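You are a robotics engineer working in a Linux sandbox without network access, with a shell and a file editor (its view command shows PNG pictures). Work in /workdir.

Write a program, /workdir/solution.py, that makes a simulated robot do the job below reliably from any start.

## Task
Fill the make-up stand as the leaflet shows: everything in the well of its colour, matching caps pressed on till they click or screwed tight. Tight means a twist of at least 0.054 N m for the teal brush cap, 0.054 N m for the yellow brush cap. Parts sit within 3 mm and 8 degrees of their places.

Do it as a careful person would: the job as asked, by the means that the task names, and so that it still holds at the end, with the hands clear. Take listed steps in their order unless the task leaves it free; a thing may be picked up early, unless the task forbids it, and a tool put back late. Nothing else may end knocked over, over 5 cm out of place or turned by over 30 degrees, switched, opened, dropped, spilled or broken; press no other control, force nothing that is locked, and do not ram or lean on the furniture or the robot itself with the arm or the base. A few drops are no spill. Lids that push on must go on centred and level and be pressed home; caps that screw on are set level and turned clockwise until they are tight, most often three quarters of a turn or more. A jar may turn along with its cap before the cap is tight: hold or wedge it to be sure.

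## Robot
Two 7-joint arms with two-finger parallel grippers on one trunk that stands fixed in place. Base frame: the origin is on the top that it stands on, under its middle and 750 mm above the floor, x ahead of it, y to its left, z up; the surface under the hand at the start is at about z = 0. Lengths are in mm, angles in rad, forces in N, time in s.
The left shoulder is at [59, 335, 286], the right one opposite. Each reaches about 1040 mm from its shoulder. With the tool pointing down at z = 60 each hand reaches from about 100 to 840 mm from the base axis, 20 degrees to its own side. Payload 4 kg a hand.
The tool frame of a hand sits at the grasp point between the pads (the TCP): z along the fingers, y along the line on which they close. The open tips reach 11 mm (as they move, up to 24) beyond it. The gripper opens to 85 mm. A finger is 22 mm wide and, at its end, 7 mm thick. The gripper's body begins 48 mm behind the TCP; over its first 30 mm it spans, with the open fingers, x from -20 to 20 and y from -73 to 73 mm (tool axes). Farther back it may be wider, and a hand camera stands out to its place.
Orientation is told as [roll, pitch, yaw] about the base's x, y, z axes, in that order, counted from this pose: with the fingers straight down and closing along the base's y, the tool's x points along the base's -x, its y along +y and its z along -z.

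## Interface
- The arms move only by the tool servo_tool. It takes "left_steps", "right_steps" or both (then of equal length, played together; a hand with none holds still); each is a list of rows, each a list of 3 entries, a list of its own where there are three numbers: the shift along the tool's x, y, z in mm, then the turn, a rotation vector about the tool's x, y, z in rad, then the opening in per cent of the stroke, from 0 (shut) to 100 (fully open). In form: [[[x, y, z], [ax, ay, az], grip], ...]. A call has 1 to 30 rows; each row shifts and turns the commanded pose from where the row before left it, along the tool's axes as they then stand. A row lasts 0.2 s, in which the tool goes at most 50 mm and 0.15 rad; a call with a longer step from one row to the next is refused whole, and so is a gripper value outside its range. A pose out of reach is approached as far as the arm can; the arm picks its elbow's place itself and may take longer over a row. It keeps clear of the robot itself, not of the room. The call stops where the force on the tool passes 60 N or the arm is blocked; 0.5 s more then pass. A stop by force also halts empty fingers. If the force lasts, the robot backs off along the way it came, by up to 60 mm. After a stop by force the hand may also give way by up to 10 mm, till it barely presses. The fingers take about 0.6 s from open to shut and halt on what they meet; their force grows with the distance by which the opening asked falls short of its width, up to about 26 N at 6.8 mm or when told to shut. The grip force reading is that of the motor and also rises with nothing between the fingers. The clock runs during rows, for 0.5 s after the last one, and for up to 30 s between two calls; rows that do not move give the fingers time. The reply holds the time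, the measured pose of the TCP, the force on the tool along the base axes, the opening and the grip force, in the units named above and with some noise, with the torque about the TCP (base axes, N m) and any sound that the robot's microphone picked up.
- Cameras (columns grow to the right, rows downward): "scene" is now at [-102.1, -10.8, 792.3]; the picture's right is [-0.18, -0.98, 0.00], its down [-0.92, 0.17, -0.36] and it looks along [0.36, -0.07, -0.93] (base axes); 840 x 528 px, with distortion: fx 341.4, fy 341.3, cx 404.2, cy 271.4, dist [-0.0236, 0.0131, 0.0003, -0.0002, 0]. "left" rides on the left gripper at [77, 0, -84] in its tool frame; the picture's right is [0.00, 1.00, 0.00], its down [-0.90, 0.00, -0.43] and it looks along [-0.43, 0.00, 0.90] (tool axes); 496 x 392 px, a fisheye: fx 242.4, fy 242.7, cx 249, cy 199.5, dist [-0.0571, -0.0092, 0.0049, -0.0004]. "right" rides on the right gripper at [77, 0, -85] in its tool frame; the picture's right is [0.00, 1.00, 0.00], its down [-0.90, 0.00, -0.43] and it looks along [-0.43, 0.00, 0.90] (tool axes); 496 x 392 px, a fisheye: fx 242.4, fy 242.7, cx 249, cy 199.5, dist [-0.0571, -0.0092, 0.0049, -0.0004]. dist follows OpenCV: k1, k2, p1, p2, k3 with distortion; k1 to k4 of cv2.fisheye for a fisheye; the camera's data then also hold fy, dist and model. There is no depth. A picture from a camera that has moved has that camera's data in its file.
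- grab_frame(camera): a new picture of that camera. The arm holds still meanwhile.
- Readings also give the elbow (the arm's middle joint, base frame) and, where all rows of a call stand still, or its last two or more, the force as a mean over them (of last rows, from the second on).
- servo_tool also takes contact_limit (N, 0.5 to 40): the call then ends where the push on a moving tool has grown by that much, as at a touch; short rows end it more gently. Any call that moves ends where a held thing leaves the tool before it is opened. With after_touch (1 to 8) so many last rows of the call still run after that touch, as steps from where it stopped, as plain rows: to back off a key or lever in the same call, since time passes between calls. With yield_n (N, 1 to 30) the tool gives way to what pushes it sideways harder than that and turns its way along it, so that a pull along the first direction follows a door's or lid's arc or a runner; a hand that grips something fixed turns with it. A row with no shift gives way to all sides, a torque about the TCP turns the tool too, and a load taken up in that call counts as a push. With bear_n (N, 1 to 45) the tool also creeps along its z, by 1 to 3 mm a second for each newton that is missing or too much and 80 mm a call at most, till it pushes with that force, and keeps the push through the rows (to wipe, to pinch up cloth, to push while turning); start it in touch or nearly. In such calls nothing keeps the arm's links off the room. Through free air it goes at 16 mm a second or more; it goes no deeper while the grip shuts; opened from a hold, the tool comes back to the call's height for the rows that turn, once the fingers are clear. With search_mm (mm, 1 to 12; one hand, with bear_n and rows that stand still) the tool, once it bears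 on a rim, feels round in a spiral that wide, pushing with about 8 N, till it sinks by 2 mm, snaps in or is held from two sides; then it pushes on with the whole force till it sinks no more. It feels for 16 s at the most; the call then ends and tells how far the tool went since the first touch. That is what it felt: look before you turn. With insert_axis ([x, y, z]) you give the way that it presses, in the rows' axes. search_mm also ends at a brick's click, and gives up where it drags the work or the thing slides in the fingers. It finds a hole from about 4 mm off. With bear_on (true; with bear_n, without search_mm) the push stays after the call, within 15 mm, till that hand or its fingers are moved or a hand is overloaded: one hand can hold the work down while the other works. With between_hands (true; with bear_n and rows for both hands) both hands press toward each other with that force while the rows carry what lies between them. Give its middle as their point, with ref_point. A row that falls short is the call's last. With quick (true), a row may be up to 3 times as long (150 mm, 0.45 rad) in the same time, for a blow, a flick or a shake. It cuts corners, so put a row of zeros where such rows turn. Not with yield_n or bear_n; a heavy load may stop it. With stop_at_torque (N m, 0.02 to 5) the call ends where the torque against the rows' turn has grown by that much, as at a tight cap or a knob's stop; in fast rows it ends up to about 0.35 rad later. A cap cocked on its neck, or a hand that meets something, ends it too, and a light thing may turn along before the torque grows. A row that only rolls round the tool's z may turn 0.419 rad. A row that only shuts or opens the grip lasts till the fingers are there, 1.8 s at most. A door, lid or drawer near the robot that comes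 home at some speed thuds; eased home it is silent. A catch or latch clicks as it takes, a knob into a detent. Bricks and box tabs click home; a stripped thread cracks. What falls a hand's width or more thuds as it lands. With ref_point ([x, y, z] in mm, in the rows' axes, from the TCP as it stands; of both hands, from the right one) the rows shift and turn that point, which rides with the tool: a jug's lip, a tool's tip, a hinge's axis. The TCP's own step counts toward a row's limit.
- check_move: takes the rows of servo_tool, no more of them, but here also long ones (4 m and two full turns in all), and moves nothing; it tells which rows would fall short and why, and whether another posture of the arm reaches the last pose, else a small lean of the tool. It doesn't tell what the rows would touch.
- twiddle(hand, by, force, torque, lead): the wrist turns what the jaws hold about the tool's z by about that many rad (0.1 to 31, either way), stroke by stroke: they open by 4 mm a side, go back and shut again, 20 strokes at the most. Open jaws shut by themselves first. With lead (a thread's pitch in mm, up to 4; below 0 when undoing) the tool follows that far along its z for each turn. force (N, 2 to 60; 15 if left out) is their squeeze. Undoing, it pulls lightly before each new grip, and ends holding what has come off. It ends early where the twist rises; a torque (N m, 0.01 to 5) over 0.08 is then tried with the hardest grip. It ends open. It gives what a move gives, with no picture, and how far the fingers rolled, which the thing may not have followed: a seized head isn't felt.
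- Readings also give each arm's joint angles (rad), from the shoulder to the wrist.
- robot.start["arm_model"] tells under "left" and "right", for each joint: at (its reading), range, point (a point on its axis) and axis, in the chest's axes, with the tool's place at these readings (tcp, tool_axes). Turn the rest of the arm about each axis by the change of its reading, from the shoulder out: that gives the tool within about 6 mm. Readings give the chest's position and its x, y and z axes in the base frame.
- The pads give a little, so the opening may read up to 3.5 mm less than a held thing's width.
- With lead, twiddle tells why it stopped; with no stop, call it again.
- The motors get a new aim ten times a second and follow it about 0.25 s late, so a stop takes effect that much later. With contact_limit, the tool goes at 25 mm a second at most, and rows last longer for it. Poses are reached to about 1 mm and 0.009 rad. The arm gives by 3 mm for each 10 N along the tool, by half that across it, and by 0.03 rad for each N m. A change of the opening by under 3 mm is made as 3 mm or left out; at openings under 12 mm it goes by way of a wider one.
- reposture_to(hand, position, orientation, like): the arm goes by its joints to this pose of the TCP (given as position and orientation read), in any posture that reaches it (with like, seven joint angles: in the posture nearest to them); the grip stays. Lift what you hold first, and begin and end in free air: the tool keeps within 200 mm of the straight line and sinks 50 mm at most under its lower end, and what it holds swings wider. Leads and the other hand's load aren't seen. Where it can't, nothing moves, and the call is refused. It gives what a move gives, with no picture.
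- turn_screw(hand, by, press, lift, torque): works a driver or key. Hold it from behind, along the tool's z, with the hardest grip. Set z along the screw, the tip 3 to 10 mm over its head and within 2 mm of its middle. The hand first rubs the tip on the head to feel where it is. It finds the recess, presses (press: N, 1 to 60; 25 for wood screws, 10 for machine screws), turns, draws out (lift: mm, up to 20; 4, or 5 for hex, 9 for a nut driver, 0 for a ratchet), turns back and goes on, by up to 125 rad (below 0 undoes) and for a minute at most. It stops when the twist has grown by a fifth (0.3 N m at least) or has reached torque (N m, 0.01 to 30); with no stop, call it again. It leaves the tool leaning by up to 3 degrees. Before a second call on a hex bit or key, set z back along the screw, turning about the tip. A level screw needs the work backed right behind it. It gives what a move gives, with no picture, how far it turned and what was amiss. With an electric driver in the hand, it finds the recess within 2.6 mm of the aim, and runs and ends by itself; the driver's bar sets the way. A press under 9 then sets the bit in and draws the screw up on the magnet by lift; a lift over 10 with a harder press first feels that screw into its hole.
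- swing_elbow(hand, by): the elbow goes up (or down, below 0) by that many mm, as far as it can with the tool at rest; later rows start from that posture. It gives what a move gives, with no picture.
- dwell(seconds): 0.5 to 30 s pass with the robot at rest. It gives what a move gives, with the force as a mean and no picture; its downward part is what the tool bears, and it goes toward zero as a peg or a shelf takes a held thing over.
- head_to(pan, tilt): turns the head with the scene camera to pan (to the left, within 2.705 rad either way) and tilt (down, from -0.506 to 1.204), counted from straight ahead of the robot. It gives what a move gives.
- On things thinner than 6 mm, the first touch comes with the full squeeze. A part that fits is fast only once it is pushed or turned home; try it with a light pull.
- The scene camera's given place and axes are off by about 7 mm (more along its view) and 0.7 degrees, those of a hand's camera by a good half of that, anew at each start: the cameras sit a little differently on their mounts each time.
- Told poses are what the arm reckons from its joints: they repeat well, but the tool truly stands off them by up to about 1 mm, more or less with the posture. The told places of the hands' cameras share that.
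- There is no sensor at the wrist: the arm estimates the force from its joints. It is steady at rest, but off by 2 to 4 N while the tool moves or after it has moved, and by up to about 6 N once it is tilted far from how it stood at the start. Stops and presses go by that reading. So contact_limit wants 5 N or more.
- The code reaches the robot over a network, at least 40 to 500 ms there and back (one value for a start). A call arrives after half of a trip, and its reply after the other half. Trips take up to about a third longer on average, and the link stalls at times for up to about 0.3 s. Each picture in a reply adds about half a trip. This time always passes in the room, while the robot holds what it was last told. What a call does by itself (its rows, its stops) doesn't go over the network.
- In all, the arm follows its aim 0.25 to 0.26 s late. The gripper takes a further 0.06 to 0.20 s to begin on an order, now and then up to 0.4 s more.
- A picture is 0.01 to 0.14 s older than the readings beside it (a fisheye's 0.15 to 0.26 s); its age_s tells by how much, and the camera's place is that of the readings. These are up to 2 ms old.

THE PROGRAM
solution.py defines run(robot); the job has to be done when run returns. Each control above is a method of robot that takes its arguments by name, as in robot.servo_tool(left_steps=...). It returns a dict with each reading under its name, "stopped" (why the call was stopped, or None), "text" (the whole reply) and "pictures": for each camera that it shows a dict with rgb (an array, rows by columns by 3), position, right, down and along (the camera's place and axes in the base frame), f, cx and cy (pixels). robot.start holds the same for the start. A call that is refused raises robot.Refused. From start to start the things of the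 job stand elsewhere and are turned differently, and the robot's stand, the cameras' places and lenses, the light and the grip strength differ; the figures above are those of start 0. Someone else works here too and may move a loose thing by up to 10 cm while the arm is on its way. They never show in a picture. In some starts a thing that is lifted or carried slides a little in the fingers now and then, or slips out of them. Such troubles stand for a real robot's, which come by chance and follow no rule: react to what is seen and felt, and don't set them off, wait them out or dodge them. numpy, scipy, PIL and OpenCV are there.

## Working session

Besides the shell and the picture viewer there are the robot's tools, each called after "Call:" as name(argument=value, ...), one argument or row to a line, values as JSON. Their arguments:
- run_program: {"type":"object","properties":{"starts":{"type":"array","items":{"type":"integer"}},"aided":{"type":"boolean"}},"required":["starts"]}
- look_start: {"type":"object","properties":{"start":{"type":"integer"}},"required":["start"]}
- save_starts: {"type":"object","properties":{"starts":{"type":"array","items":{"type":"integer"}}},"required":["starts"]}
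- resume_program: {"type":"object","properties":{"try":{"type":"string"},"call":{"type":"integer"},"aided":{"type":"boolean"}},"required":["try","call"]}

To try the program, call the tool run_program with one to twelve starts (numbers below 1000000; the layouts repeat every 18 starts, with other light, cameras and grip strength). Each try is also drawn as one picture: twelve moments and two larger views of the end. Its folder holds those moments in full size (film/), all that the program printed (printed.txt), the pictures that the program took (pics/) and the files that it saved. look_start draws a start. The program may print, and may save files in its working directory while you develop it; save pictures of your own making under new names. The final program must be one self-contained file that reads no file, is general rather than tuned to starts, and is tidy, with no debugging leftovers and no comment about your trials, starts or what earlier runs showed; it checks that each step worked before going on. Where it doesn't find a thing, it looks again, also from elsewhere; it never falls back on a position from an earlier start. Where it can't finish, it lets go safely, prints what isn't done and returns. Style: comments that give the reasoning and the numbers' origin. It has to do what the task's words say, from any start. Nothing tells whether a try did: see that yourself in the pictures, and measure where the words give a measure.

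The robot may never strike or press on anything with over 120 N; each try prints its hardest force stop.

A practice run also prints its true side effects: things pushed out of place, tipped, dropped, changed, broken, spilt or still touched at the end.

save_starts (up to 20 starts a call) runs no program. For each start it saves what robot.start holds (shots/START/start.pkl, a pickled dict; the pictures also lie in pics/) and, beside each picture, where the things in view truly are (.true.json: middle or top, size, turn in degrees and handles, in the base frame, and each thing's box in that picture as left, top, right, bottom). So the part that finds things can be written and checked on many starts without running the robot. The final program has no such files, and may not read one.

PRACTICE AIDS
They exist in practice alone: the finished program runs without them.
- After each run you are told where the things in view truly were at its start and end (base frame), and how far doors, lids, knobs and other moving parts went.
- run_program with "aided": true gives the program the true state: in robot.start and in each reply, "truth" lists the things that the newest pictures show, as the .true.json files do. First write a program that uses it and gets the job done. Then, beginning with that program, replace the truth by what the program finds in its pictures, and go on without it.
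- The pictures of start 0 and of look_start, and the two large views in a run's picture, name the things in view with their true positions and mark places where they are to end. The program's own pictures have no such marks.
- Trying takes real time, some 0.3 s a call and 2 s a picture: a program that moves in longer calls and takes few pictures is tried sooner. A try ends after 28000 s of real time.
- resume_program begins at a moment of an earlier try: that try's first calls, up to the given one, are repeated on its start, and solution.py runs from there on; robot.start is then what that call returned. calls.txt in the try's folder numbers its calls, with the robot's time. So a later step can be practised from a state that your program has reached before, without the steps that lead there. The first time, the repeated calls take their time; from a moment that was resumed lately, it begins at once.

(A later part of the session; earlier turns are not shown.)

```bash
cd /workdir && cat src/d_find.py src/e_scene.py
```

```text
from c_view import *
# ---------------------------------------------------------------------------------------------
# Finding things
# ---------------------------------------------------------------------------------------------

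# gain: the area (mm2 a view) that speaks for a pose. share: how much of the coloured pieces has their colour, less
# what spills over the outline. whole: how much of all in sight has the right paints. plain: enough colour is in sight to tell.
Match = namedtuple("Match", "gain share whole plain frame")
LEAST_SHARE = {"nail polish": 0.35, "brush cap": 0.4, "lipstick": 0.25, "lipstick cap": 0.4, "blusher brush": 0.3}
CELL = 3.0
TABLE = np.stack(np.meshgrid(np.arange(0, 760, CELL), np.arange(-720, 800, CELL), 0.0, indexing="ij"), -1)[:, :, 0]


def likeness(views, masks, paint, points):
    """How much these points look like this paint, on average in the views that show them."""
    total = count = 0
    for view, mask in zip(views, masks):
        pixels = view.project(points)
        shown = sample(mask, pixels)
        total, count = total + shown * sample(view.paints[paint], pixels), count + shown
    return total / np.maximum(count, 1)


def on_map(image, points):
    """Look points up in a map of the table."""
    cells = (np.asarray(points)[..., :2] - TABLE[0, 0, :2]) / CELL
    return sample(image, np.clip(cells, 0, np.array(image.shape) - 1)[..., ::-1])


def locate(views, marks, yaws, where=True):
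    """The flat pose at which marks of (paint, point, weight) fit the views best, and how well (up to 1)."""
    maps = {}
    for paint, point, _ in marks:
        if (paint, point[2]) not in maps:
            seen = likeness(views, [view.usable for view in views], paint, TABLE + point[2] * EZ)
            maps[paint, point[2]] = cv2.blur(seen.astype(np.float32), (3, 3))
    best, frame = -np.inf, None
    for yaw in yaws:
        total = 0
        for paint, point, weight in marks:
            cells = np.rint(turn(yaw * EZ) @ point / CELL).astype(int)
            total = total + weight * np.roll(maps[paint, point[2]], -cells[:2], (0, 1))
        _, score, _, (j, i) = cv2.minMaxLoc(np.where(where, total, -99))
        if score > best:
            best, frame = score, flat_pose(*TABLE[i, j], yaw)
    return frame, best / sum(max(weight, 0) for _, _, weight in marks)


def find_board(views, hand):
    """The wooden board on this hand's side, or None."""
    edge = [(i * BOARD_HALF[0], j * BOARD_HALF[1]) for i in (-1, -0.5, 0, 0.5, 1) for j in (-1, -0.5, 0, 0.5, 1)
            if max(abs(i), abs(j)) == 1]
    marks = [("wood", (x * size, y * size, BOARD_TOP), weight)
             for x, y in edge for size, weight in ((0.5, 0.5), (0.95, 1), (1.05, -1))]
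    side = TABLE[..., 1] > 0 if hand == "left" else TABLE[..., 1] < 0
    frame, score = locate(views, marks, np.radians(np.arange(-30, 31, 3)), side)
    if score < 0.35:
        return None
    board = Thing(hand + " board", [box_piece("wood", BOARD_HALF, BOARD_TOP)])
    board.frame = level(fit(board, frame, views, [view.usable for view in views], level_prior(0)))
    return board


def find_leaflet(views):
    """The pose of the middle of the leaflet's foot (x away from the robot), by its print; or None."""
    printed = [(193, 128), (92, 128), (-120, 134), (-180, 134), (179, 82), (163, 82), (148, 70), (132, 70),
               (42, 92), (42, 70), (-22, 82), (-39, 82), (-59, 92), (-57, 70), (-72, 70), (-20, 60), (-45, 50),
               (-80, 55), (-125, 82), (-151, 82), (-175, 82), (-118, 55), (-141, 55), (-162, 55), (-184, 55)]
    blank = [(u, 15) for u in (185, 90, -10, -60, -110, -150, -190)] + \
            [(u, 110) for u in (160, 120, 65, 10, -20, -85, -120, -150, -185)] + \
            [(u, 92) for u in (110, 80, 15, -92)] + [(-30, 128), (-70, 128), (-15, 35), (-95, 35)]
    cos, sin = np.cos(LEAFLET_SLOPE), np.sin(LEAFLET_SLOPE)
    marks = [("ink", (up * cos, left, up * sin + 2), weight)
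             for points, weight in ((printed, 1), (blank, -1)) for left, up in points]
    frame, score = locate(views, marks, np.radians(np.arange(-30, 31, 1.5)))
    return frame if score > 0.3 else None


def find_trolley(views, board):
    """The pose of the trolley's castor nearest to the robot's middle, or None. It stands beyond the left board."""
    marks = [("hole", (0, 0, 14), 1), ("black", (0, 0, 14), 1), ("black", (0, 186, 14), 1)]
    for angle in np.arange(6) * np.pi / 3:
        marks += [("black", (*8 * heading(angle)[:2], 14), 0.5), ("black", (*36 * heading(angle)[:2], 14), -1)]
    ahead, left, _ = np.moveaxis(TABLE - board.frame[:3, 3], -1, 0)
    frame, score = locate(views, marks, [0.0], (abs(ahead) < 150) & (left > 120) & (left < 330))
    return frame if score > 0.25 else None


def find_cloth(views, board):
    """A map of the distance (mm, below 0 inside) to the dark heap of washing beyond the right board."""
    light = np.zeros(TABLE.shape[:2], bool)
    for view in views:
        pixels = view.project(TABLE + 5 * EZ)
        light |= (sample(view.usable, pixels) > 0) & (sample(view.paints["dark"], pixels) < 0.5)
    ahead, left, _ = np.moveaxis(TABLE - board.frame[:3, 3], -1, 0)
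    dark = (~light & (left < -BOARD_HALF[1]) & (ahead > -BOARD_HALF[0])).astype(np.uint8)
    dark = cv2.morphologyEx(dark, cv2.MORPH_CLOSE, np.ones((3, 3), np.uint8))
    dark = cv2.morphologyEx(dark, cv2.MORPH_OPEN, cv2.getStructuringElement(cv2.MORPH_ELLIPSE, (15, 15)))
    dark = cv2.morphologyEx(dark, cv2.MORPH_CLOSE, np.ones((15, 15), np.uint8))
    return CELL * (cv2.distanceTransform(1 - dark, cv2.DIST_L2, 5) - cv2.distanceTransform(dark, cv2.DIST_L2, 5))


def level(frame):
    return flat_pose(*frame[:3, 3], yaw_of(frame))


def level_prior(floor):
    return lambda frame: np.array([(frame[2, 3] - floor) / 0.5, frame[0, 2] / 0.002, frame[1, 2] / 0.002])


def resting_prior(part, frame):
    """Holds a part at the height and slope that it has in this pose."""
    height = apply(frame, part.core)[2]

    def prior(trial):
        slope = (trial[2, :3] - frame[2, :3]) / 0.004
        return np.append(slope, (apply(trial, part.core)[2] - height) / 0.5)
    return prior


def match(part, frame, views, masks):
    """How well a pose fits. Wrong paint inside the outline counts little, as the glossy parts mirror the room."""
    (own, own_area), (rest, rest_area), (beyond, _) = np.mean(
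        [view.match(part, frame, mask) for view, mask in zip(views, masks)], 0)
    share = (own - beyond) / max(own_area, 50)
    gain = own + np.clip(2 * share, 0, 1) * rest - 0.4 * (own_area - own + rest_area - rest) - beyond
    return Match(gain, share, (own + rest) / max(own_area + rest_area, 1), own_area > 100, frame)


def end_sign(part, frame, view, mask):
    """How much a view shows the mark of a part's end where this pose puts it: a brush, a neck or a dark mouth."""
    if part.kind == "brush cap":
        tips = apply(frame, [(x, y, -17) for x in (-6, -3, 0, 3, 6) for y in (-6, -3, 0, 3, 6)])
        return likeness([view], [mask], part.colour, tips).max()
    if part.kind == "nail polish":      # its neck is as grey as the table, so count the cm of edge, less the grain's
        return sum((view.sharpness(paint, pixels + normals * [[[-1]], [[0]], [[1]]], normals).max(0) - 0.15).sum()
                   for paint, _, pixels, normals in view.outline(part, frame, mask)
                   if paint == "white") / (5 * view.scale(frame[:3, 3]))
    eye = unit(apply(inverse(frame), view.frame[:3, 3]))
    clarity = ramp(-eye[2] * view.scale(frame[:3, 3]), 0.25, 0.5)       # from the pixels to the mm across the end
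    if part.kind != "lipstick cap" or not clarity:
        return 0.0
    inside = apply(frame, round_piece("", (0, 1.5), (0, 3), (0, 4.5), (0, 6))[1])
    side = round_piece("", *((z, part.radius) for z in range(6, 40, 8)))[1]
    inside, side = (sample(view.rgb.max(2), view.project(points))[sample(mask, view.project(points)) > 0] for points in
                    (inside[inside[:, 2] > frame[2, 3] - 2], apply(frame, side[unit(side[:, :2]) @ unit(eye[:2]) > 0.5])))
    if len(inside) < 30 or len(side) < 5:
        return 0.0
    # A mouth is darker beside the cap's side, and less even, than a closed end: this is under 0.16 or over 0.24.
    low, quarter, high = np.percentile(inside, (15, 25, 85)) + 0.005
    return clarity * np.clip(np.log(0.19 / (quarter / (np.median(side) + 0.005) * low / high)), -1, 1)


def end_evidence(part, frame, views, masks):
    """Above 0 where the views show that a part points as in this pose, below 0 where it points the other way."""
    return np.mean([end_sign(part, frame, view, mask) - end_sign(part, part.reversed(frame), view, mask)
                    for view, mask in zip(views, masks)])


def search_part(part, views, others, floor_at, where):
    """The best Match of a part in a region of the table, or None."""
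    twins = [other for other in others if other.colour == part.colour]
    clear = [view.open_to(None, twins) for view in views]
    seeds = np.zeros(TABLE.shape[:2], np.uint8)
    floor = TABLE[where] + floor_at(TABLE[where])[:, None] * EZ
    for height in (part.radius, part.core[2], 0.55 * part.high[2], 0.85 * part.high[2]):
        seeds[where] |= likeness(views, clear, part.colour, floor + height * EZ) > 0.33
    count, labels = cv2.connectedComponents(seeds)

    # Points just inside the part's thick pieces must show their paints from every side.
    probes = [(paint, points.mean(0) + 0.8 * (points[::7] - points.mean(0)))
              for paint, points in part.pieces if paint not in ("white", "hole") and points[:, 0].max() > 5]
    lying = [part.lying(0, 0, 0, yaw) for yaw in np.radians(np.arange(0, 360, 15))]
    standing = [part.standing(0, 0, 0, yaw) for yaw in np.radians(np.arange(0, 90 if part.square else 1, 15))]
    guesses = []
    for label in range(1, count):
        places = floor[labels[where] == label]
        if len(places) < 6:
            continue
        scores = np.array([np.mean(np.hstack([likeness(views, clear, paint, places[:, None] + apply(base, points))
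                                              for paint, points in probes]), 1) for base in lying + standing])
        best = scores.max(1)
        first = np.argmax(best[:24])
        for group in [(first + k + np.arange(-2, 3)) % 24 for k in (0, 6, 12, 18)] + [np.arange(24, len(best))]:
            k = group[np.argmax(best[group])]
            guesses.append((best[k], shifted((lying + standing)[k], np.median(places[scores[k] > best[k] - 0.01], 0))))
    guesses.sort(key=lambda guess: -guess[0])

    found = []
    for score, frame in guesses[:10]:
        if score > max(0.25, guesses[0][0] - 0.4):
            masks = [mask & view.open_to(part.middle(frame), others) for view, mask in zip(views, clear)]
            found.append((settle_fit(part, frame, views, masks, floor_at), masks))
    if not found:
        return None
    best, masks = max(found, key=lambda item: item[0].gain)
    if end_evidence(part, best.frame, views, masks) < (0 if part.kind == "lipstick cap" else -0.1):
        best = settle_fit(part, part.reversed(best.frame), views, masks, floor_at)
    return best if best.share > LEAST_SHARE[part.kind] else None


def seen_apart(part, a, b, views):
    """By how many pixels at most the ends of a part's thick pieces differ between two poses."""
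    ends = [(0, 0, 0), (0, 0, part.high[2])]
    return max(norm(view.project(apply(a, ends)) - view.project(apply(b, ends))).max() * view.shows(part.middle(a))
               for view in views)


def settle_fit(part, frame, views, masks, floor_at):
    """Fit a part as resting flat; as leaning on something only where the views clearly say so."""
    free = fit(part, frame, views, masks, resting_prior(part, frame), (6, 4))
    free = fit(part, free, views, masks, no_prior, (4, 3, 2))
    core = apply(free, part.core)
    floor = floor_at(core + [5 * heading(angle) for angle in range(6)]).max()
    if abs(free[2, 2]) > 0.7:
        flat = part.standing(*core[:2], floor, yaw_of(free))
    else:
        flat = part.lying(*core[:2], floor, np.arctan2(free[1, 2], free[0, 2]))
    flat = fit(part, flat, views, masks, resting_prior(part, flat), (3, 2))
    as_flat, as_free = match(part, flat, views, masks), match(part, free, views, masks)
    leaning = (as_free.gain > as_flat.gain and seen_apart(part, flat, free, views) > 1.5
               and abs(free[2, 2]) < np.cos(np.radians(10)))
    return as_free if leaning else as_flat
from d_find import *
# ---------------------------------------------------------------------------------------------
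# What the robot must keep clear of
# ---------------------------------------------------------------------------------------------

CLUTTER_TOP = 126.0     # the tallest loose thing, the blusher brush, ends 122 mm over the table
HOVER = 146.0           # between places, the lowest point of a hand and its load keeps to this height


def block(frame, low, high, margin, rounding=0.0):
    low, high = np.array(low, float), np.array(high, float)
    return frame @ pose(at=(low + high) / 2), (high - low) / 2, rounding, margin


def post(frame, x, y, radius, top, margin):
    return block(frame, (x - radius, y - radius, 0), (x + radius, y + radius, top), margin, radius)


def blocks_of(part, frame, margin):
    return [block(frame, points.min(0), points.max(0), margin,
                  2.5 if part.square and paint == part.colour else points[:, 0].max())
            for paint, points in part.pieces if paint != "hole"]


def balls_of(part, frame):
    """Balls along a part's axis, about as thick as it is."""
    balls = []
    for paint, points in part.pieces:
        radius = points[:, 0].max()
        low, high = points[:, 2].min(), points[:, 2].max()
        inset = min(0.7 * radius, (high - low) / 2)
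        if paint != "hole":
            balls += [(*apply(frame, z * EZ), radius) for z in np.linspace(low + inset, high - inset, 3)]
    return np.array(balls)


class Solids:
    """Blocks with rounded upright edges and a safety margin. The robot is tested against them as balls."""

    def __init__(self, blocks):
        frames, self.half, self.rounding, self.margin = (np.array(column, np.float32) for column in zip(*blocks))
        self.back, self.middle = np.linalg.inv(frames), frames[:, :3, 3]
        self.extent = (abs(frames[:, :3, :3]) @ self.half[..., None])[..., 0] + self.margin[:, None]

    def gaps(self, points, radii, enough):
        """The gap (mm) round each ball, up to `enough`."""
        flat = points.reshape(-1, 3).astype(np.float32)
        reach = self.extent + np.max(radii) + enough
        near = ((self.middle + reach > flat.min(0)) & (self.middle - reach < flat.max(0))).all(1)
        x, y, z = np.moveaxis(abs(self.back[near, :3, :3] @ flat.T + self.back[near, :3, 3:])
                              - self.half[near, :, None], 1, 0)

        def corner(a, b):
            return np.sqrt(np.maximum(a, 0) ** 2 + np.maximum(b, 0) ** 2) + np.minimum(np.maximum(a, b), 0)

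        rounding = self.rounding[near, None]
        distance = corner(corner(x + rounding, y + rounding) - rounding, z) - self.margin[near, None]
        return np.minimum(distance.min(0, initial=1e4).reshape(points.shape[:-1]) - radii, enough)


class Scene:
    """Where everything is, as last seen. A part's frame is None while its place is unknown."""

    def __init__(self):
        self.stand, self.boards, self.room, self.cloth = make_stand(), {}, None, None
        self.parts = [Part(colour, kind) for kind in STEPS for colour in WELLS
                      if WELLS[colour][0] == HOSTS.get(kind, kind)]
        self.placed = {}        # the poses of the parts in the stand, in the stand's frame
        self.done, self.given_up, self.carried = set(), set(), None

    def host(self, part):
        """The part that this cap goes on; None for what isn't a cap."""
        return next((p for p in self.parts if (p.colour, p.kind) == (part.colour, HOSTS.get(part.kind))), None)

    def cap_on(self, part):
        return next((cap for cap in self.placed if self.host(cap) is part), None)

    def missing(self):
        return [part for part in self.parts if part.frame is None and part not in (self.carried, *self.given_up)]

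    def place(self, part, frame):
        part.frame, part.sunk = frame, max(STAND_TOP - frame[2, 3], 0.1)
        self.placed[part] = inverse(self.stand.frame) @ frame

    def lose(self, part):
        part.last_seen, part.frame, part.sunk = part.middle(), None, None
        self.placed.pop(part, None)
        self.done.discard(part)

    def goal(self, part):
        host = self.host(part)
        if host in self.placed:
            return flat_pose(*host.frame[:2, 3], SEATS[part.kind], yaw_of(self.stand.frame))
        return self.stand.frame @ pose(at=(*WELLS[part.colour][1], SEATS[part.kind]))

    def move_stand(self, frame):
        """Give the stand a new pose, with all that is in it; tell how far (mm) its corners have gone."""
        before, corners = self.stand.frame, self.stand.pieces[0][1]
        self.stand.frame = flat_pose(*frame[:2, 3], 0, yaw_of(frame))
        for part, inside in self.placed.items():
            part.frame = self.stand.frame @ inside
        return np.inf if before is None else norm(apply(self.stand.frame, corners) - apply(before, corners)).max()

    def others(self, *left_out):
        return [part for part in self.parts if part.frame is not None and part not in left_out]

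    def floor_at(self, points):
        """The height of the table, a board or the stand at these points."""
        return np.max([thing.high[2] * (abs(apply(inverse(thing.frame), points)[..., :2]) < thing.high[:2]).all(-1)
                       for thing in (self.stand, *self.boards.values())], 0)

    def furnish(self, leaflet, castor):
        """The fixed obstacles. What wasn't seen is taken to be as near as it could be."""
        base, left, right = np.eye(4), self.boards["left"].frame, self.boards["right"].frame
        left, right = pose(at=left[:3, 3]), pose(at=right[:3, 3])
        if leaflet is None:
            card = block(between(left, right, 0.5), (125, -290, 0), (400, 290, 265), 10)
        else:
            card = block(leaflet @ pose(turn((np.pi / 2 - LEAFLET_SLOPE) * EY)),
                         (0, -LEAFLET_HALF, 0), (150, LEAFLET_HALF, LEAFLET_HEIGHT), 12)
        castor = shifted(left, (-15, 175, 0)) if castor is None else castor
        self.room = Solids([
            card,
            block(castor, (10, -20, 50), (373, 216, 724), 7),           # the trolley's trays
            block(castor, (-10, -12, 35), (20, 200, 724), 7), post(castor, 0, 0, 18, 40, 3),        # its legs
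            block(left, (290, -1500, 0), (900, 1500, 90), 10),          # ornaments along the wall
            block(left, (350, -1500, 0), (900, 1500, 1500), 10),        # the wall
            block(base, (250, -1500, 840), (1200, 1500, 1500), 10),     # its shelf
            block(right, (-100, -900, 0), (600, -280, 250), 10),        # the washing and the baskets
            block(base, (-1000, -42, 0), (42, 42, 1500), 8, 42),        # the trunk: no arm may reach round behind it
            block(base, (-1000, -100, 740), (-50, 100, 1500), 8),       # the head
            post(base, 60, 330, 50, 330, 8), post(base, 60, -330, 50, 330, 8),      # the arms' feet
        ])

    def ground(self, *more):
        """Flat tops are known to a fraction of a mm, so the fingertips may come very near."""
        return Solids([block(np.eye(4), (-2000, -2000, -500), (2000, 2000, 0), 1.2),
                       block(self.stand.frame, self.stand.low, self.stand.high, 2.5),
                       *(block(board.frame, board.low, board.high, 1.2) for board in self.boards.values()), *more])

    def clutter(self, *left_out, nudge=0.0):
        """Fittings and parts. The fingers may roll a part that lies loose aside by `nudge` mm."""
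        blocks = [post(self.boards[hand].frame, *fitting, 1.5) for hand in HANDS for fitting in FITTINGS[hand]]
        for part in self.others(*left_out):
            blocks += blocks_of(part, part.frame, 2.0 - nudge * (abs(part.frame[2, 2]) < 0.7))
        return Solids(blocks)

    def over_cloth(self, points):
        """The height of points over the heap of washing, whose rise from its edge was found by touch."""
        if self.cloth is None:
            return points[..., 2]
        inside = np.maximum(-on_map(self.cloth, points) - 3, 0)
        return points[..., 2] - np.minimum(0.4 * inside + 0.003 * inside ** 2, 180)

    def room_gaps(self, points, radii, enough):
        over = self.over_cloth(points)
        return np.minimum(self.room.gaps(points, radii, enough), np.where(points[..., 2] - over > 12, over - radii, 1e4))
```

```bash
cd /workdir && cat src/f_arm.py
```

```text
from e_scene import *
# ---------------------------------------------------------------------------------------------
# Moving the arms
# ---------------------------------------------------------------------------------------------

STROKE = 85.0
TOUCHED = "changed by as much"      # the words by which a reply tells that its contact limit was met
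# Balls (x, y, z, radius in the tool frame) round the gripper's body, its plug, the cameras and the wrist.
HAND_BODY = np.array([(0, 0, -112, 42), (-40, 0, -100, 24), (74, 0, -98, 32), (54, 24, -150, 30), (54, -24, -150, 30),
                      (0, 0, -160, 46), (0, 0, -205, 46), (0, 0, -250, 48), (0, 0, -309, 66)], float)
# What a rad of each joint costs on a way. Bending the wrist over to its other side sweeps the hand widest.
EFFORT = (0.15, 0.3, 0.15, 0.2, 0.3, 0.8, 0.1)
# Plain postures in which an arm may wait, with the hand pointing down or raised forward.
RESTS = np.array([(pan, lean, 0, elbow, 0, np.pi - lean - elbow - tilt, roll) for pan, lean, elbow, tilt, roll in product(
    np.linspace(-1.2, 1.2, 9), (0.4, 0.15, -0.2, -0.5, -0.8), (1.6, 1.9, 2.2), (0, 0.5, 1), (-2.2, -1.1, 0, 1.1, 2.2))])
# A way is either a line of poses for the servo or the postures between swings; `trail` has all postures passed.
Route = namedtuple("Route", "line stops trail")


@lru_cache(None)
def hand_balls(width):
    """The hand as a few balls that enclose it."""
    tip = finger_tip(width)
    finger = np.array([(0, width / 2 + 5, tip - 9, 15), (0, width / 2 + 12, tip - 30, 19),
                       (0, width / 2 + 18, tip - 52, 23), (0, 40, -68, 30)])
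    return np.vstack([finger, finger * (1, -1, 1, 1), HAND_BODY])


@lru_cache(None)
def hand_points(width):
    """The hand in detail: the fingers and the palm as balls without size on their faces."""
    points = []
    for spacing, grid in hand_blocks(width):
        for axis in range(3):
            first, last = np.take(grid, 0, axis), np.take(grid, 1, axis)
            grid = np.linspace(first, last, int(norm(last - first).max() / spacing) + 2, axis=axis)
        outer = np.ones(grid.shape[:3], bool)
        outer[1:-1, 1:-1, 1:-1] = False
        points.append(np.pad(grid[outer], ((0, 0), (0, 1))))
    return np.vstack(points + [HAND_BODY])


def hover_over(tool, balls):
    """The tool pose straight over this one at which it may travel."""
    return shifted(tool, (HOVER - (apply(tool, balls[:, :3])[:, 2] - balls[:, 3]).min()) * EZ)


def steps_between(a, b, length, angle):
    """The shares of the way from a to b at which even steps of at most this size end."""
    count = int(np.ceil(max(*np.divide(apart(a, b), (length, angle)), 1e-6)))
    return np.arange(1, count + 1) / count


def swing(a, b):
    """The postures passed when the joints turn evenly from a to b."""
    return np.linspace(a, b, int(abs(b - a) @ (12, 12, 10, 10, 6, 6, 2)) + 3)


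def ball_gaps(points, radii, others):
    """For each posture of one arm, its least gap to the balls (points, radii) of the other."""
    centres, sizes = others[0].reshape(-1, 3), np.broadcast_to(others[1], others[0].shape[:-1]).ravel()
    return np.array([(cdist(row, centres) - sizes - radii[:, None]).min() for row in points])


class Arm:
    """One arm. `aim` is the pose that the servo was last told, `held` that of a held part in the tool frame."""

    def __init__(self, robot, readings, scene, hand):
        self.robot, self.readings, self.scene, self.hand = robot, readings, scene, hand
        chest = pose(np.array(readings["chest axes"]).T, readings["chest position"])
        self.chain = Chain(readings["arm_model"][hand], chest)
        self.aim, self.opening = self.tool, STROKE
        self.side, self.mount, self.other = np.sign(self.chain.shoulder[1]), np.eye(4), None
        self.held, self.load = None, np.zeros((0, 4))
        self.way_back = []      # the places by which the hand gets out of the clutter

    def hold(self, part, held):
        self.scene.carried, self.held = part, held
        self.load = balls_of(part, held) if part else np.zeros((0, 4))

    @property
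    def tool(self):
        axes = Rotation.from_euler("xyz", self.readings[self.hand + "_orientation"]).as_matrix() @ TOOL_DOWN
        return pose(axes, self.readings[self.hand + "_position"])

    @property
    def joints(self):
        return np.array(self.readings[self.hand + "_joint angles"])

    @property
    def width(self):
        return float(np.clip(self.readings[self.hand + "_gripper_width"], 0, STROKE))

    # ---- servo ------------------------------------------------------------------------------

    def play(self, poses, still=0, **options):
        """Send one row for each pose, and so many still ones. Gives the text of the replies."""
        poses, text = list(poses) + [poses[-1] if poses else self.aim] * still, ""
        for first in range(0, len(poses), 30):
            rows = []
            for goal in poses[first:first + 30]:
                step, self.aim = inverse(self.aim) @ goal, goal
                rows.append([step[:3, 3].round(6).tolist(), turn_of(step[:3, :3]).round(8).tolist(),
                             100 * self.opening / STROKE])
            reply = self.robot.servo_tool(**{self.hand + "_steps": rows}, **options)
            self.readings.update(reply)
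            text += reply["text"]
            miss = np.array(apart(self.aim, self.tool))
            short = any(miss > (2.5, 0.02)) if "out of reach" in text else not options and any(miss > (10, 0.08))
            if reply["stopped"] or short:
                self.aim = self.tool
                if TOUCHED in text:
                    break
                raise Hitch(f"the {self.hand} arm stopped: {reply['stopped'] or 'it fell short'}")
        return text

    def rows_to(self, goals, length, angle):
        """The poses of the rows along straight lines. They are shorter where a joint would turn by over 0.2 rad,
        since the servo then lets the elbow go its own way."""
        poses, joints = [self.aim], self.joints
        for start, goal in zip([self.aim, *goals], goals):
            for share in steps_between(start, goal, length, angle):
                end = between(start, goal, share)
                before, joints = joints, self.chain.follow(joints, end)[0]
                count = min(int(abs(joints - before).max() / 0.2) + 1, 5)
                poses += [between(poses[-1], end, (k + 1) / count) for k in range(count)]
        return poses[1:]

    def move(self, *goals, speed=1.0):
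        """Go through free air. The last row is split up so that the arm stops without a swing."""
        poses = self.rows_to(goals, 48 * speed, 0.145 * speed)
        poses.insert(-1, between([self.aim, *poses][-2], poses[-1], 0.75))
        self.play(poses, still=2)
        self.aim = between(self.aim, self.tool, 0.4)    # the servo's aim shows only in readings that stick by 0.5 mm

    def feel(self, *goals, limit, step=5.0, still=0):
        """Go slowly till the push grows by `limit` N. Gives the text of the replies."""
        return self.play(self.rows_to(goals, step, 0.03), still, contact_limit=limit)

    def grip(self, opening):
        self.opening = opening
        self.play([], still=2)

    def withdraw(self):
        places, self.way_back = self.way_back, []
        if places:
            self.move(*(pose(self.aim[:3, :3], place) for place in places), speed=0.4)

    def twiddle(self, by, torque, lead):
        """Turn what stands between the fingers. Gives how far they rolled and whether the torque was reached."""
        reply = self.robot.twiddle(hand=self.hand, by=by, force=15, torque=torque, **({"lead": lead} if lead else {}))
        self.readings.update(reply)
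        self.aim, self.opening = self.tool, self.width
        rolled = re.search(r"fingers rolled: *-?([\d.]*\d)", reply["text"])
        return float(rolled[1]) if rolled else 0.0, "rose to the torque" in reply["text"]

    # ---- planning ---------------------------------------------------------------------------

    def links(self, joints):
        """The balls round the upper arm, the elbow and the forearm for a batch of postures, and the tool's poses."""
        tool, points, _ = self.chain.forward(joints)
        elbow, wrist = points[:, 3], tool[:, :3, 3] - self.chain.hand * tool[:, :3, 2]
        centres = np.concatenate([np.linspace(self.chain.shoulder + 0 * elbow, elbow, 9, axis=1)[:, 1:],
                                  np.linspace(elbow, wrist, 7, axis=1)[:, 1:-1]], 1)
        return centres, np.array([56, 54, 52, 52, 52, 54, 60, 80, 60, 52, 50, 50, 54]), tool

    def body(self, joints):
        """The balls round the whole arm with its load."""
        centres, radii, tool = self.links(joints)
        hand = np.vstack([hand_balls(round(self.width)), hand_balls(round(self.opening))[:8], self.load])
        return np.concatenate([centres, apply(tool, hand[:, :3])], 1), np.append(radii, hand[:, 3])

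    def strain(self, joints):
        """How awkward each posture is: near a stop, near a lock or near the furniture. Infinite if it won't do."""
        centres, radii, tool = self.links(joints)
        slack, agility, elbow = self.chain.slack(joints), self.chain.agility(joints), centres[:, 7]
        # The elbow may be off its planned place, most of all near a joint's stop, from which the servo steers away.
        stray = np.outer(8 + 25 * ramp(-slack, -0.35, -0.2), 1 - abs(np.arange(-4, 6)) / 7)
        room = (self.scene.room_gaps(centres[:, 3:], radii[3:], 110) - stray).min(1)    # less the balls at its base
        own = (norm(apply(tool, HAND_BODY[:, :3])[:, :, None] - centres[:, None, :7])
               - HAND_BODY[:, 3:] - radii[:7]).min((1, 2))
        cost = (ramp(-slack, -0.5, 0) + 1.5 * ramp(-room, -75, 0) ** 2 + ramp(-agility, -0.12, 0)
                + ramp(-elbow[:, 2], -650, 0) + ramp(-self.side * elbow[:, 1], -150, 50)
                + 0.5 * ramp(abs(joints[:, 0]), 1.5, 3))
        fine = ((slack > 0.06) & (agility > 0.035) & (room > 0) & (own > 10) & (elbow[:, 2] > 330)
                & (tool[:, 2, 2] < -0.2) & (tool[:, 2, 3] < 580))
        return np.where(fine, cost, np.inf)

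    def trace(self, joints, path):
        """Follow a path from postures at its start. Of those that can: the worst strain, and all postures passed."""
        trail, cost = np.zeros((len(joints), 0, 7)), np.zeros(len(joints))
        poses = path[:1] + [between(a, b, share) for a, b in zip(path, path[1:])
                            for share in steps_between(a, b, 60, 0.25)]
        for goal in poses:
            if not len(joints):
                break
            joints = self.chain.follow(joints, goal, 2)
            cost = np.maximum(cost, self.strain(joints))
            keep = np.isfinite(cost)
            joints, cost, trail = joints[keep], cost[keep], np.concatenate([trail, joints[:, None]], 1)[keep]
        return cost, trail

    def stances(self, path):
        if not all(len(self.chain.postures(goal)) for goal in path[1:]):
            return np.zeros(0), np.zeros((0, 1, 7))
        return self.trace(self.chain.postures(path[0]), path)

    def passes(self, trail, avoid):
        """Whether the arm can travel through these postures over the clutter, and past the balls to avoid."""
        if len(trail) > 24 and not self.passes(np.vstack([trail[:-1:5], trail[-1]]), avoid):
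            return False
        points, radii = self.body(trail)
        lowest = (points[..., 2] - radii).min(1)
        # Between the ends of its way the arm lags and cuts corners.
        lag = np.minimum(25, 0.1 * np.minimum(norm(points - points[0]), norm(points - points[-1])))
        gaps = (self.scene.room_gaps(points[:, 3:], radii[3:], 30) - lag[:, 3:]).min(1)
        fingers = points[:, 13]     # they stay in the part of the room that has been seen
        if (lowest.min() < min(CLUTTER_TOP, lowest[0] - 2) or gaps.min() < min(0, gaps[0] - 1)
                or fingers[:, 2].max() > 680 or fingers[:, 0].min() < 20):
            return False
        return avoid is None or (gaps := ball_gaps(points, radii, avoid)).min() > min(10, gaps[0] - 1)

    def lines(self, goal):
        """Ways for the servo to a pose: straight, or in an arch, on which the hand may roll the long way round."""
        yield [goal]
        for rise, roll in product((40, 120), (0, 2 * np.pi, -2 * np.pi)):
            yield [shifted(between(self.aim, goal, share), rise * np.sin(np.pi * share) * EZ)
                   @ pose(turn(share * roll * EZ)) for share in np.arange(1, 9) / 8]

    def route(self, path, avoid=None, end_off=None, tried=()):
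        """A Route to the start of a path after which the arm can follow it; or None.

        The way keeps off the balls `avoid`, and its end off the balls `end_off`. No swing ends in a `tried` posture.
        """
        def ranked(costs, trails):
            if end_off is not None and len(costs):
                costs = np.where(ball_gaps(*self.body(trails[:, -1]), end_off) > 10, costs, np.inf)
            return [(costs[k], trails[k]) for k in np.argsort(costs) if np.isfinite(costs[k])]

        def untried(joints):
            return all(abs(joints - other).max() > 0.3 for other in tried)

        costs, trails = self.stances(path)
        ends = ranked(costs + abs(trails[:, 0] - self.joints) @ EFFORT, trails)
        good_enough = np.inf if tried or not ends else ends[0][0] + 0.4
        fallback = None
        for line in self.lines(path[0]) if len(costs) else ():
            for cost, trail in ranked(*self.trace(self.joints[None], [self.aim, *line, *path[1:]])):
                arrival = sum(len(steps_between(a, b, 60, 0.25)) for a, b in zip([self.aim, *line], line))
                if self.passes(trail[:arrival + 1], avoid):
                    if self.strain(trail[arrival:]).max() < good_enough:
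                        return Route(line, [], trail)
                    fallback = fallback or Route(line, [], trail)
        trails = [trail for _, trail in ends if untried(trail[0])][:6]
        for trail in trails:
            if self.passes(swing(self.joints, trail[0]), avoid):
                return Route([], [self.joints, trail[0]], np.vstack([swing(self.joints, trail[0]), trail]))
        return fallback or trails and self.roundabout(trails[:4], avoid, len(tried)) or None

    def roundabout(self, trails, avoid, seed):
        """A Route of several swings to the start of one of these trails: they branch out from both ends till they meet."""
        chance, trees = np.random.default_rng(seed), ([[self.joints]], [[trail[0]] for trail in trails])
        for side in np.arange(500) % 2:
            branch, other = (trees[k][chance.integers(len(trees[k]))] for k in (side, 1 - side))
            vias = (branch[-1] + chance.uniform(0, 0.6) * (other[-1] - branch[-1])
                    + chance.uniform(0.1, 0.6) * chance.normal(size=(4, 7)) * (1, 0.6, 1, 0.6, 1, 1, 1))
            costs = self.strain(vias)
            via = vias[np.argmin(costs)]
            if costs.min() == np.inf or not self.passes(swing(branch[-1], via), avoid):
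                continue
            trees[side].append(branch + [via])
            for other in sorted(trees[1 - side], key=lambda other: norm(other[-1] - via))[:3]:
                if self.passes(swing(other[-1], via), avoid):
                    ahead, stops = (branch + [via] + other[::-1])[::1 - 2 * side], [self.joints]
                    while len(ahead) > 1:       # leave out the stops that aren't needed
                        ahead = next(ahead[k:] for k in range(len(ahead) - 1, 0, -1)
                                     if k == 1 or self.passes(swing(ahead[0], ahead[k]), avoid))
                        stops.append(ahead[0])
                    trail = min(trails, key=lambda trail: norm(trail[0] - stops[-1]))
                    return Route([], stops, np.vstack([*map(swing, stops, stops[1:]), trail]))
        return None

    # ---- travel -----------------------------------------------------------------------------

    def reposture(self, trail):
        """Swing through postures, in pieces that stray less from the straight way than reposture_to allows:
        200 mm, 50 mm downward, and little in the tilt of a load."""
        tools = self.chain.forward(trail)[0]
        places = tools[:, :3, 3]
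        bulge, tilt = np.max([apart(tool, between(tools[0], tools[-1], share))
                              for tool, share in zip(tools, np.linspace(0, 1, len(tools)))], 0)
        dip = places[[0, -1], 2].min() - places[:, 2].min()
        if len(trail) < 7 or bulge < 150 and dip < 30 and (self.held is None or tilt < 0.2):
            try:
                reply = self.robot.reposture_to(
                    hand=self.hand, position=places[-1].tolist(), like=trail[-1].tolist(),
                    orientation=Rotation.from_matrix(tools[-1, :3, :3] @ TOOL_DOWN).as_euler("xyz").tolist())
            except self.robot.Refused:
                if len(trail) < 7:
                    raise
            else:
                self.readings.update(reply)
                self.aim = between(tools[-1], self.tool, 1.0 if reply["stopped"] else 0.4)
                if reply["stopped"]:
                    raise Hitch(f"the {self.hand} arm stopped: {reply['stopped']}")
                return
        # Split near the middle, but not with the upper arm upright, where the pose leaves the shoulder undetermined.
        split = 1 + np.argmin((abs(np.linspace(-1, 1, len(trail))) + 0.6 * ramp(-abs(trail[:, 1]), -0.25, -0.1))[1:-1])
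        self.reposture(trail[:split + 1])
        self.reposture(trail[split:])

    def travel(self, path, avoid=None, end_off=None):
        """Go to the first pose of a path, in a posture from which the arm can follow the rest."""
        tried = []
        while len(tried) < 6 and (route := self.route(path, avoid, end_off, tried)):
            if avoid is None:
                self.other.make_way(*self.body(route.trail))
            if route.line:
                self.move(*route.line)
                if len(self.trace(self.joints[None], path)[0]):
                    return
            # A swing ends only near the posture asked, or is refused; either way the rest is planned anew.
            tried.append(route.stops[-1] if route.stops else self.joints)
            with suppress(self.robot.Refused):
                for stop in route.stops[1:]:
                    self.reposture(swing(self.joints, stop))
        raise NoWay(f"the {self.hand} arm has no free way to {np.rint(path[0][:3, 3])}")

    def make_way(self, points, radii):
        """Get well out of the balls that the other arm will sweep: to this arm's own side, rearing up if need be."""
        for margin in (90, 30):
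            swept = points, radii + margin
            if ball_gaps(*self.body(self.joints), swept)[0] > 0:
                return
            centres, sizes = self.body(RESTS)
            tools = self.chain.forward(RESTS)[0]
            room = np.minimum(self.scene.room_gaps(centres, sizes, 60), centres[..., 2] - sizes - HOVER)[:, 13:].min(1)
            costs = (self.strain(RESTS) + abs(RESTS - self.joints) @ EFFORT + 3 * tools[:, 2, 2] - room / 60
                     + abs(tools[:, 1, 3] - self.chain.shoulder[1]) / 200)
            rests = (k for k in np.argsort(costs) if costs[k] < np.inf and room[k] > 15
                     and ball_gaps(centres[k:k + 1], sizes, swept)[0] > 25)
            for k in islice(rests, 0, 12, 3):
                with suppress(NoWay):
                    self.travel([tools[k]], self.other.body(self.other.joints), swept)
                    return
        raise NoWay(f"the {self.hand} arm can't make way")
```

```bash
cd /workdir && cat src/g_plan.py
```

```text
from f_arm import *
# ---------------------------------------------------------------------------------------------
# Choosing grips. Costs are in arbitrary points; about 4 stand for a whole extra move of the part.
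# ---------------------------------------------------------------------------------------------

@dataclass(eq=False)
class Grip:
    cost: float
    tool: np.ndarray        # the tool's pose in the part's frame
    slant: tuple = ()       # the lean (degrees) from the part's axis, and on which side the camera is
    blind: bool = False     # the camera can't tell which way the part points as the hand comes near


# A grip on a part at rest. The paths lead from the gripping pose up, with open fingers and with the part.
Hold = namedtuple("Hold", "arm grip opening empty loaded")
# Take a part by this hold to a pose on the table, or (spot = None) to its place in the stand.
Transfer = namedtuple("Transfer", "hold spot")
STEEPEST = 1.08         # the tool leans no more (rad), or the wrist would come down among the clutter
CAMERA = np.array([77.0, 0.0, -84.0])       # in the tool frame
BACK_OFF = 40.0         # the open fingers come and go along their own length for so many mm


def way_of(hold):
    """The poses through which a hand goes to take a part."""
    return hold.empty[::-1] + hold.loaded[1:]


def cheapest(options, *tests, haste=0.3):
    """The (cost, item) that is about the cheapest after all tests, or None.

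    A test gives an extra cost and a new item, or None. The slow tests are run only on what looks best so far.
    """
    heap = [(cost, number, 0, item) for number, (cost, item) in enumerate(options)]
    heapify(heap)
    while heap:
        cost, number, passed, item = heappop(heap)
        if passed == len(tests):
            return cost + haste * passed, item
        result = tests[passed](item)
        if result:
            heappush(heap, (cost + result[0] - haste, number, passed + 1, result[1]))
    return None


@lru_cache(None)
def grips_of(kind):
    """All grips across a part's axis, from its top (lean 0) round to aslant from its foot."""
    part = Part("blue", kind)
    first, last = GRIP_ZONES[kind]
    solid = Solids(blocks_of(part, np.eye(4), 0))
    hand = hand_points(2 * part.radius + 1)
    heights = np.arange(first + 0.25, last, 0.5)
    lowest = 3 + max(STAND_TOP - SEATS[kind], 0)        # pads at this height just clear the stand's top
    grips = []
    for lean in (0, 12, 24, 35, 45, 55, 70, 90, 102, 114, 126, 140):
        sin, cos = np.sin(np.radians(lean)), np.cos(np.radians(lean))
        # How far the pads' leading corner gets past the axis: fully, down to what it lies on, or down to a board beside it.
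        for past in {round(p, 1) for p in (11 * abs(cos) + 8 * sin, part.radius - 1.6, 5.4, 3.4) if lean > 30 or p > 10}:
            for bottom in np.arange(lowest % 5 - 20, last, 2.5 if lean == 90 and past < part.radius else 5):
                tip = np.array([11 * abs(cos) - past, 0, bottom + 11 * sin])
                axes = axes_from((-sin, 0, -cos), EY)
                across, _, along = ((heights[:, None] * EZ - tip) @ axes).T
                held = heights[(abs(across) < 11) & (along < 0) & (along > -37.5)]
                length = len(held) / 2
                tool = pose(axes, tip - finger_tip(2 * part.radius) * axes[:, 2])
                if length >= 5 and solid.gaps(apply(tool, hand[:, :3]), hand[:, 3], 1).min() > 0:
                    cost = (0.04 * max(14 - length, 0) ** 2 + 0.02 * max(24 - length, 0) + 0.5 * max(7.8 - past, 0)
                            + 0.02 * abs(held.mean() - 0.42 * part.high[2]))
                    for flip, turned in enumerate((tool, tool @ pose(turn(np.pi * EZ)))):
                        eye = apply(turned, CAMERA - BACK_OFF * EZ) - part.core
                        blind = kind == "lipstick cap" and abs(eye[2]) - part.core[2] < 0.3 * norm(eye)
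                        grips.append(Grip(cost, turned, (lean, flip), blind))
    return grips


class Site:
    """A part at rest in one pose, and the ways in which a hand can hold it there."""

    def __init__(self, scene, part, frame, shunned, without=(), nudge=0.0):
        self.scene, self.part, self.frame, self.shunned, self.nudge = scene, part, frame, shunned, nudge
        self.floor = scene.floor_at(part.middle(frame) + [30 * heading(angle) for angle in range(6)]).min() + 1.2
        self.in_stand = norm((scene.goal(part) - frame)[:3, 3]) < 8
        under = [p for p in (scene.host(part),) if p in scene.placed and self.in_stand]
        self.ground = scene.ground(*(post(np.eye(4), *frame[:2, 3], 1.4 * p.radius, frame[2, 3], 2) for p in under))
        self.clutter = scene.clutter(part, *under, *without, nudge=nudge)
        self.strains, self.hold = {}, lru_cache(None)(self.find_hold)
        if part.square:
            rolls = np.arange(4) * np.pi / 2
        elif abs(frame[2, 2]) > 0.9:
            rolls = np.radians(np.arange(0, 360, 15))
        else:                   # round the roll at which the fingers close level
            rolls = np.arctan2(frame[2, 1], frame[2, 0]) + np.radians([0, 8, -8, 15, -15, 25, -25, 40, -40])
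        self.frames = frame @ np.array([pose(turn(roll * EZ)) for roll in rolls])
        self.way_out = self.find_way_out()

    def find_way_out(self):
        """Shifts that bring the part out from under the trolley or the like, before it can be lifted."""
        balls = balls_of(self.part, self.frame)

        def headroom(shift):
            rising = balls[:, :3] + shift + np.arange(0, 130, 15)[:, None, None] * EZ
            return self.scene.room.gaps(rising, balls[:, 3], 60).min()

        def worth(shift):
            sliding = balls[:, :3] + np.linspace(14 * EZ, shift, 5)[:, None]
            return headroom(shift) + 4 * self.clutter.gaps(sliding, balls[:, 3], 2).min()

        if headroom(0) > 4:
            return []
        return [14 * EZ, max((35 * heading(angle) + 20 * EZ for angle in np.radians(np.arange(0, 360, 15))), key=worth)]

    def find_hold(self, arm, grip):
        """The best (cost, Hold) with this grip, at any roll about the part's axis; or None."""
        width = 2 * self.part.radius
        tools = self.frames @ grip.tool
        tilts = np.arccos(np.clip(-tools[:, 2, 2], -1, 1))
        spans = norm(apply(tools, [-arm.chain.hand * EZ])[:, 0] - arm.chain.shoulder)
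        tips = [(x, y, finger_tip(width)) for x in (-11, 11) for y in (-width / 2 - 10, width / 2 + 10)]
        options = []
        for roll in np.flatnonzero((tilts < STEEPEST) & (abs(spans - 475) < 235)
                                   & (apply(tools, tips)[..., 2].min(1) > self.floor)):
            if self.strains.get((arm, grip.slant, roll), 0) < np.inf:
                turning = np.arccos(np.clip((np.sum(tools[roll, :3, :3] * arm.aim[:3, :3]) - 1) / 2, -1, 1))
                failures = sum(norm(tools[roll, :3, 3] - tool[:3, 3]) < 25 and apart(tools[roll], tool)[1] < 0.3
                               for tool in self.shunned)
                options.append((tilts[roll] ** 2 + 0.1 * turning + 2.5 * failures, roll))

        def clear_of_room(roll):
            tool = tools[roll]
            back = shifted(tool, -BACK_OFF * tool[:3, 2])
            balls = hand_balls(width + 12)
            empty = [tool, back, hover_over(back, balls)]
            loaded = [tool] + [shifted(tool, shift) for shift in self.way_out]
            loaded.append(hover_over(loaded[-1], np.vstack([balls, balls_of(self.part, inverse(grip.tool))])))
            gap = min(self.scene.room_gaps(apply(np.array(poses), tested[:, :3]), tested[:, 3], 20).min()
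                      for poses, tested in (([tool, back], HAND_BODY), ([empty[-1], loaded[-1]], balls)))
            return (1.5 * (1 - gap / 20) ** 2, (roll, empty, loaded)) if gap > 0 else None

        def clear_of_clutter(item):
            roll, empty, loaded = item
            shut = self.gap(width, [loaded[0]]) and self.gap(width, along_path(loaded, (15, 35, 60, 90)))
            for spare, price in ((6, 0), (2.5, 0.5)):       # mm beside the part for each open finger
                opening = width + 2 * spare
                gap = shut and self.gap(opening, along_path(empty, (0, 12, 25, 40, 60, 85)))
                if gap:
                    return price + 1.5 * (1 - min(gap, shut) / 8) ** 2, (roll, Hold(arm, grip, opening, empty, loaded))
            return None

        def within_reach(item):
            roll, hold = item
            if (arm, grip.slant, roll) not in self.strains:
                costs, _ = arm.stances(way_of(hold))
                self.strains[arm, grip.slant, roll] = costs.min(initial=np.inf)
            strain = self.strains[arm, grip.slant, roll]
            return (strain, hold) if strain < np.inf else None

        return cheapest(options, clear_of_room, clear_of_clutter, within_reach)

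    def gap(self, width, tools):
        """The hand's least gap to the clutter at these poses, up to 8 mm; 0 if it touches anything."""
        hand = hand_points(width)
        points = apply(np.array(tools), hand[:, :3])
        low = points[..., 2] - hand[:, 3] < CLUTTER_TOP
        if not low.any():
            return 8.0
        points, radii = points[low], np.broadcast_to(hand[:, 3], low.shape)[low]
        if self.ground.gaps(points, radii, 1).min() < 0 or (self.scene.over_cloth(points) - radii).min() < -2:
            return 0.0
        # Where need be, a hand that feels its way also uses up most of the margin round the furniture.
        return max(min(self.clutter.gaps(points, radii, 8).min(),
                       self.scene.room.gaps(points, radii - 0.8 * self.nudge, 8).min()), 0.0)


def along_path(path, distances):
    """The poses at these distances along a path without turns."""
    places = np.array([tool[:3, 3] for tool in path])
    way = np.append(0, np.cumsum(norm(np.diff(places, axis=0))))
    return [pose(path[0][:3, :3], [np.interp(d, way, column) for column in places.T]) for d in distances]


class Planner:
    def __init__(self, scene, arms):
        self.scene, self.arms = scene, arms
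        self.shunned = []       # tool poses at which something went wrong

    def site(self, part, frame, **options):
        return Site(self.scene, part, frame, self.shunned, **options)

    def link(self, start, end):
        """The best (cost, Hold at the start) that suits both sites; or None."""
        slopes = np.arccos(np.clip([start.frame[2, 2], end.frame[2, 2]], -1, 1))
        grips = grips_of(start.part.kind)
        least_tilts = slopes - np.radians([grip.slant[:1] for grip in grips])
        firmness = 2.5 if end.in_stand else 1       # fitting a part takes a better grip than moving it
        unsure = 8 * (start.part.pointing < 0.15)
        options = [(firmness * grip.cost + unsure * grip.blind + 6 * (arm.side * start.frame[1, 3] < -60) + tilts @ tilts,
                    (arm, grip, tilts ** 2))
                   for grip, tilts in zip(grips, least_tilts) if abs(tilts).max() < STEEPEST for arm in self.arms]

        def at_start(item):
            found = start.hold(*item[:2])
            return found and (found[0] - item[2][0], (*item, found[1]))

        def at_end(item):
            found = end.hold(*item[:2])
            return found and (found[0] - item[2][1], (item[3], found[1]))

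        def confirmed(holds):       # their reach may so far have been judged by a like grip
            return all(len(hold.arm.stances(way_of(hold))[0]) for hold in holds) and (0.0, holds[0])

        return cheapest(options, at_start, at_end, confirmed, haste=0.8)

    def spots(self, part, near):
        """(cost, pose) for free places at which to put a part down, so that it can be taken from its top end."""
        scene = self.scene
        clutter = scene.clutter(part)
        grid = np.stack(np.meshgrid(np.arange(150, 461, 15), np.arange(-390, 391, 15), 0.0), -1).reshape(-1, 3)
        grid[:, 2] = scene.floor_at(grid)
        grid = grid[grid[:, 2] < STAND_TOP]
        poses = [(0.0, part.lying(0, 0, 0, yaw)) for yaw in np.radians(np.arange(0, 360, 30))]
        if part.kind in ("nail polish", "lipstick", "lipstick cap"):
            poses.append((0.0 if part.square else 1.5, np.eye(4)))      # slim things might topple
        found = []
        for price, frame in poses:
            # The part, and room for the fingers beside it, must be on one level.
            area = [(0, y, z) for y in (-24, 0, 24) for z in np.linspace(part.low[2] - 8, part.high[2] + 8, 5)]
            area = apply(frame, area) if frame[2, 2] < 0.5 else [26 * heading(a) for a in range(6)] + [0 * EZ]
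            points = grid[:, None] + np.multiply(area, (1, 1, 0)) + 8 * EZ
            gap = np.minimum(clutter.gaps(points, 0, 30), scene.room.gaps(points + 40 * EZ, 30, 30)).min(1)
            free = (gap > 2) & (scene.floor_at(points) == grid[:, 2:]).all(1) & (scene.over_cloth(points) > 7).all(1)
            wrists = grid + 330 * unit(frame[:3, 2] + EZ)
            unease = np.min([abs(norm(wrists - arm.chain.shoulder) - 450) for arm in self.arms], 0)
            roomy = scene.room_gaps(wrists, 75, 60)
            free &= (unease < 170) & (roomy > 0)
            cost = (price + 1.5 * (1 - gap / 30) ** 2 + norm((grid - near)[:, :2]) / 300 + (unease / 170) ** 2
                    + (1 - roomy / 60) + ((grid[:, 0] - 320) / 130) ** 2)
            for _ in range(3):
                if free.any():
                    best = np.flatnonzero(free)[np.argmin(cost[free])]
                    found.append((cost[best], shifted(frame, grid[best])))
                    free &= norm(grid - grid[best]) > 70
        return found

    def detour(self, start, sure=True, away_from=None):
        """The best (cost, Transfer) from a site to a free spot; if sure, to one from which the stand can be reached."""
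        part = start.part
        goal = self.site(part, self.scene.goal(part))

        def there(frame):
            site = self.site(part, frame)
            found = self.link(start, site)
            return found and (found[0], (site, found[1]))

        def onward(item):
            found = self.link(item[0], goal) if sure else (0.0,)
            return found and (found[0], Transfer(item[1], item[0].frame))

        spots = [(cost, frame) for cost, frame in self.spots(part, part.middle())
                 if away_from is None or norm(part.middle(frame) - away_from) > 150]
        return self.link(start, start) and cheapest(spots, there, onward, haste=3.5)

    def transfer(self, part, **options):
        """The next move that brings a part nearer to its place, or None."""
        start = self.site(part, part.frame, **options)
        direct = self.link(start, self.site(part, self.scene.goal(part)))
        # The slope of a leaning part isn't seen well enough to fit it anywhere, so it is laid flat first.
        leaning = 0.12 < abs(part.frame[2, 2]) < 0.99
        plans = [(direct[0] + 20 * leaning, Transfer(direct[1], None))] if direct else []
        if not plans or plans[0][0] > 9:
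            found = self.detour(start)
            if not found and not plans and part.frame[2, 2] < 0.99:
                found = self.detour(start, sure=False)
            plans += [found] if found else []
        return min(plans, key=lambda plan: plan[0])[1] if plans else None

    def next_move(self, parts):
        """(part, Transfer) for the first of these parts that can be taken, else for what is in its way; or None."""
        for nudge, part in product((0, 8), parts):
            found = self.transfer(part, nudge=nudge)
            if found:
                return part, found
        for part in parts:
            near = [p for p in self.scene.others(part, *self.scene.placed) if norm(p.middle() - part.middle()) < 260
                    or norm(p.middle() - self.scene.goal(part)[:3, 3]) < 140]
            for without in [(p,) for p in near] + list(combinations(near, 2)):
                start = self.site(part, part.frame, without=without, nudge=8)
                for other in without if self.link(start, start) else ():
                    found = self.detour(self.site(other, other.frame, nudge=8), False, part.middle())
                    if found:
                        return other, found[1]
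        return None
```

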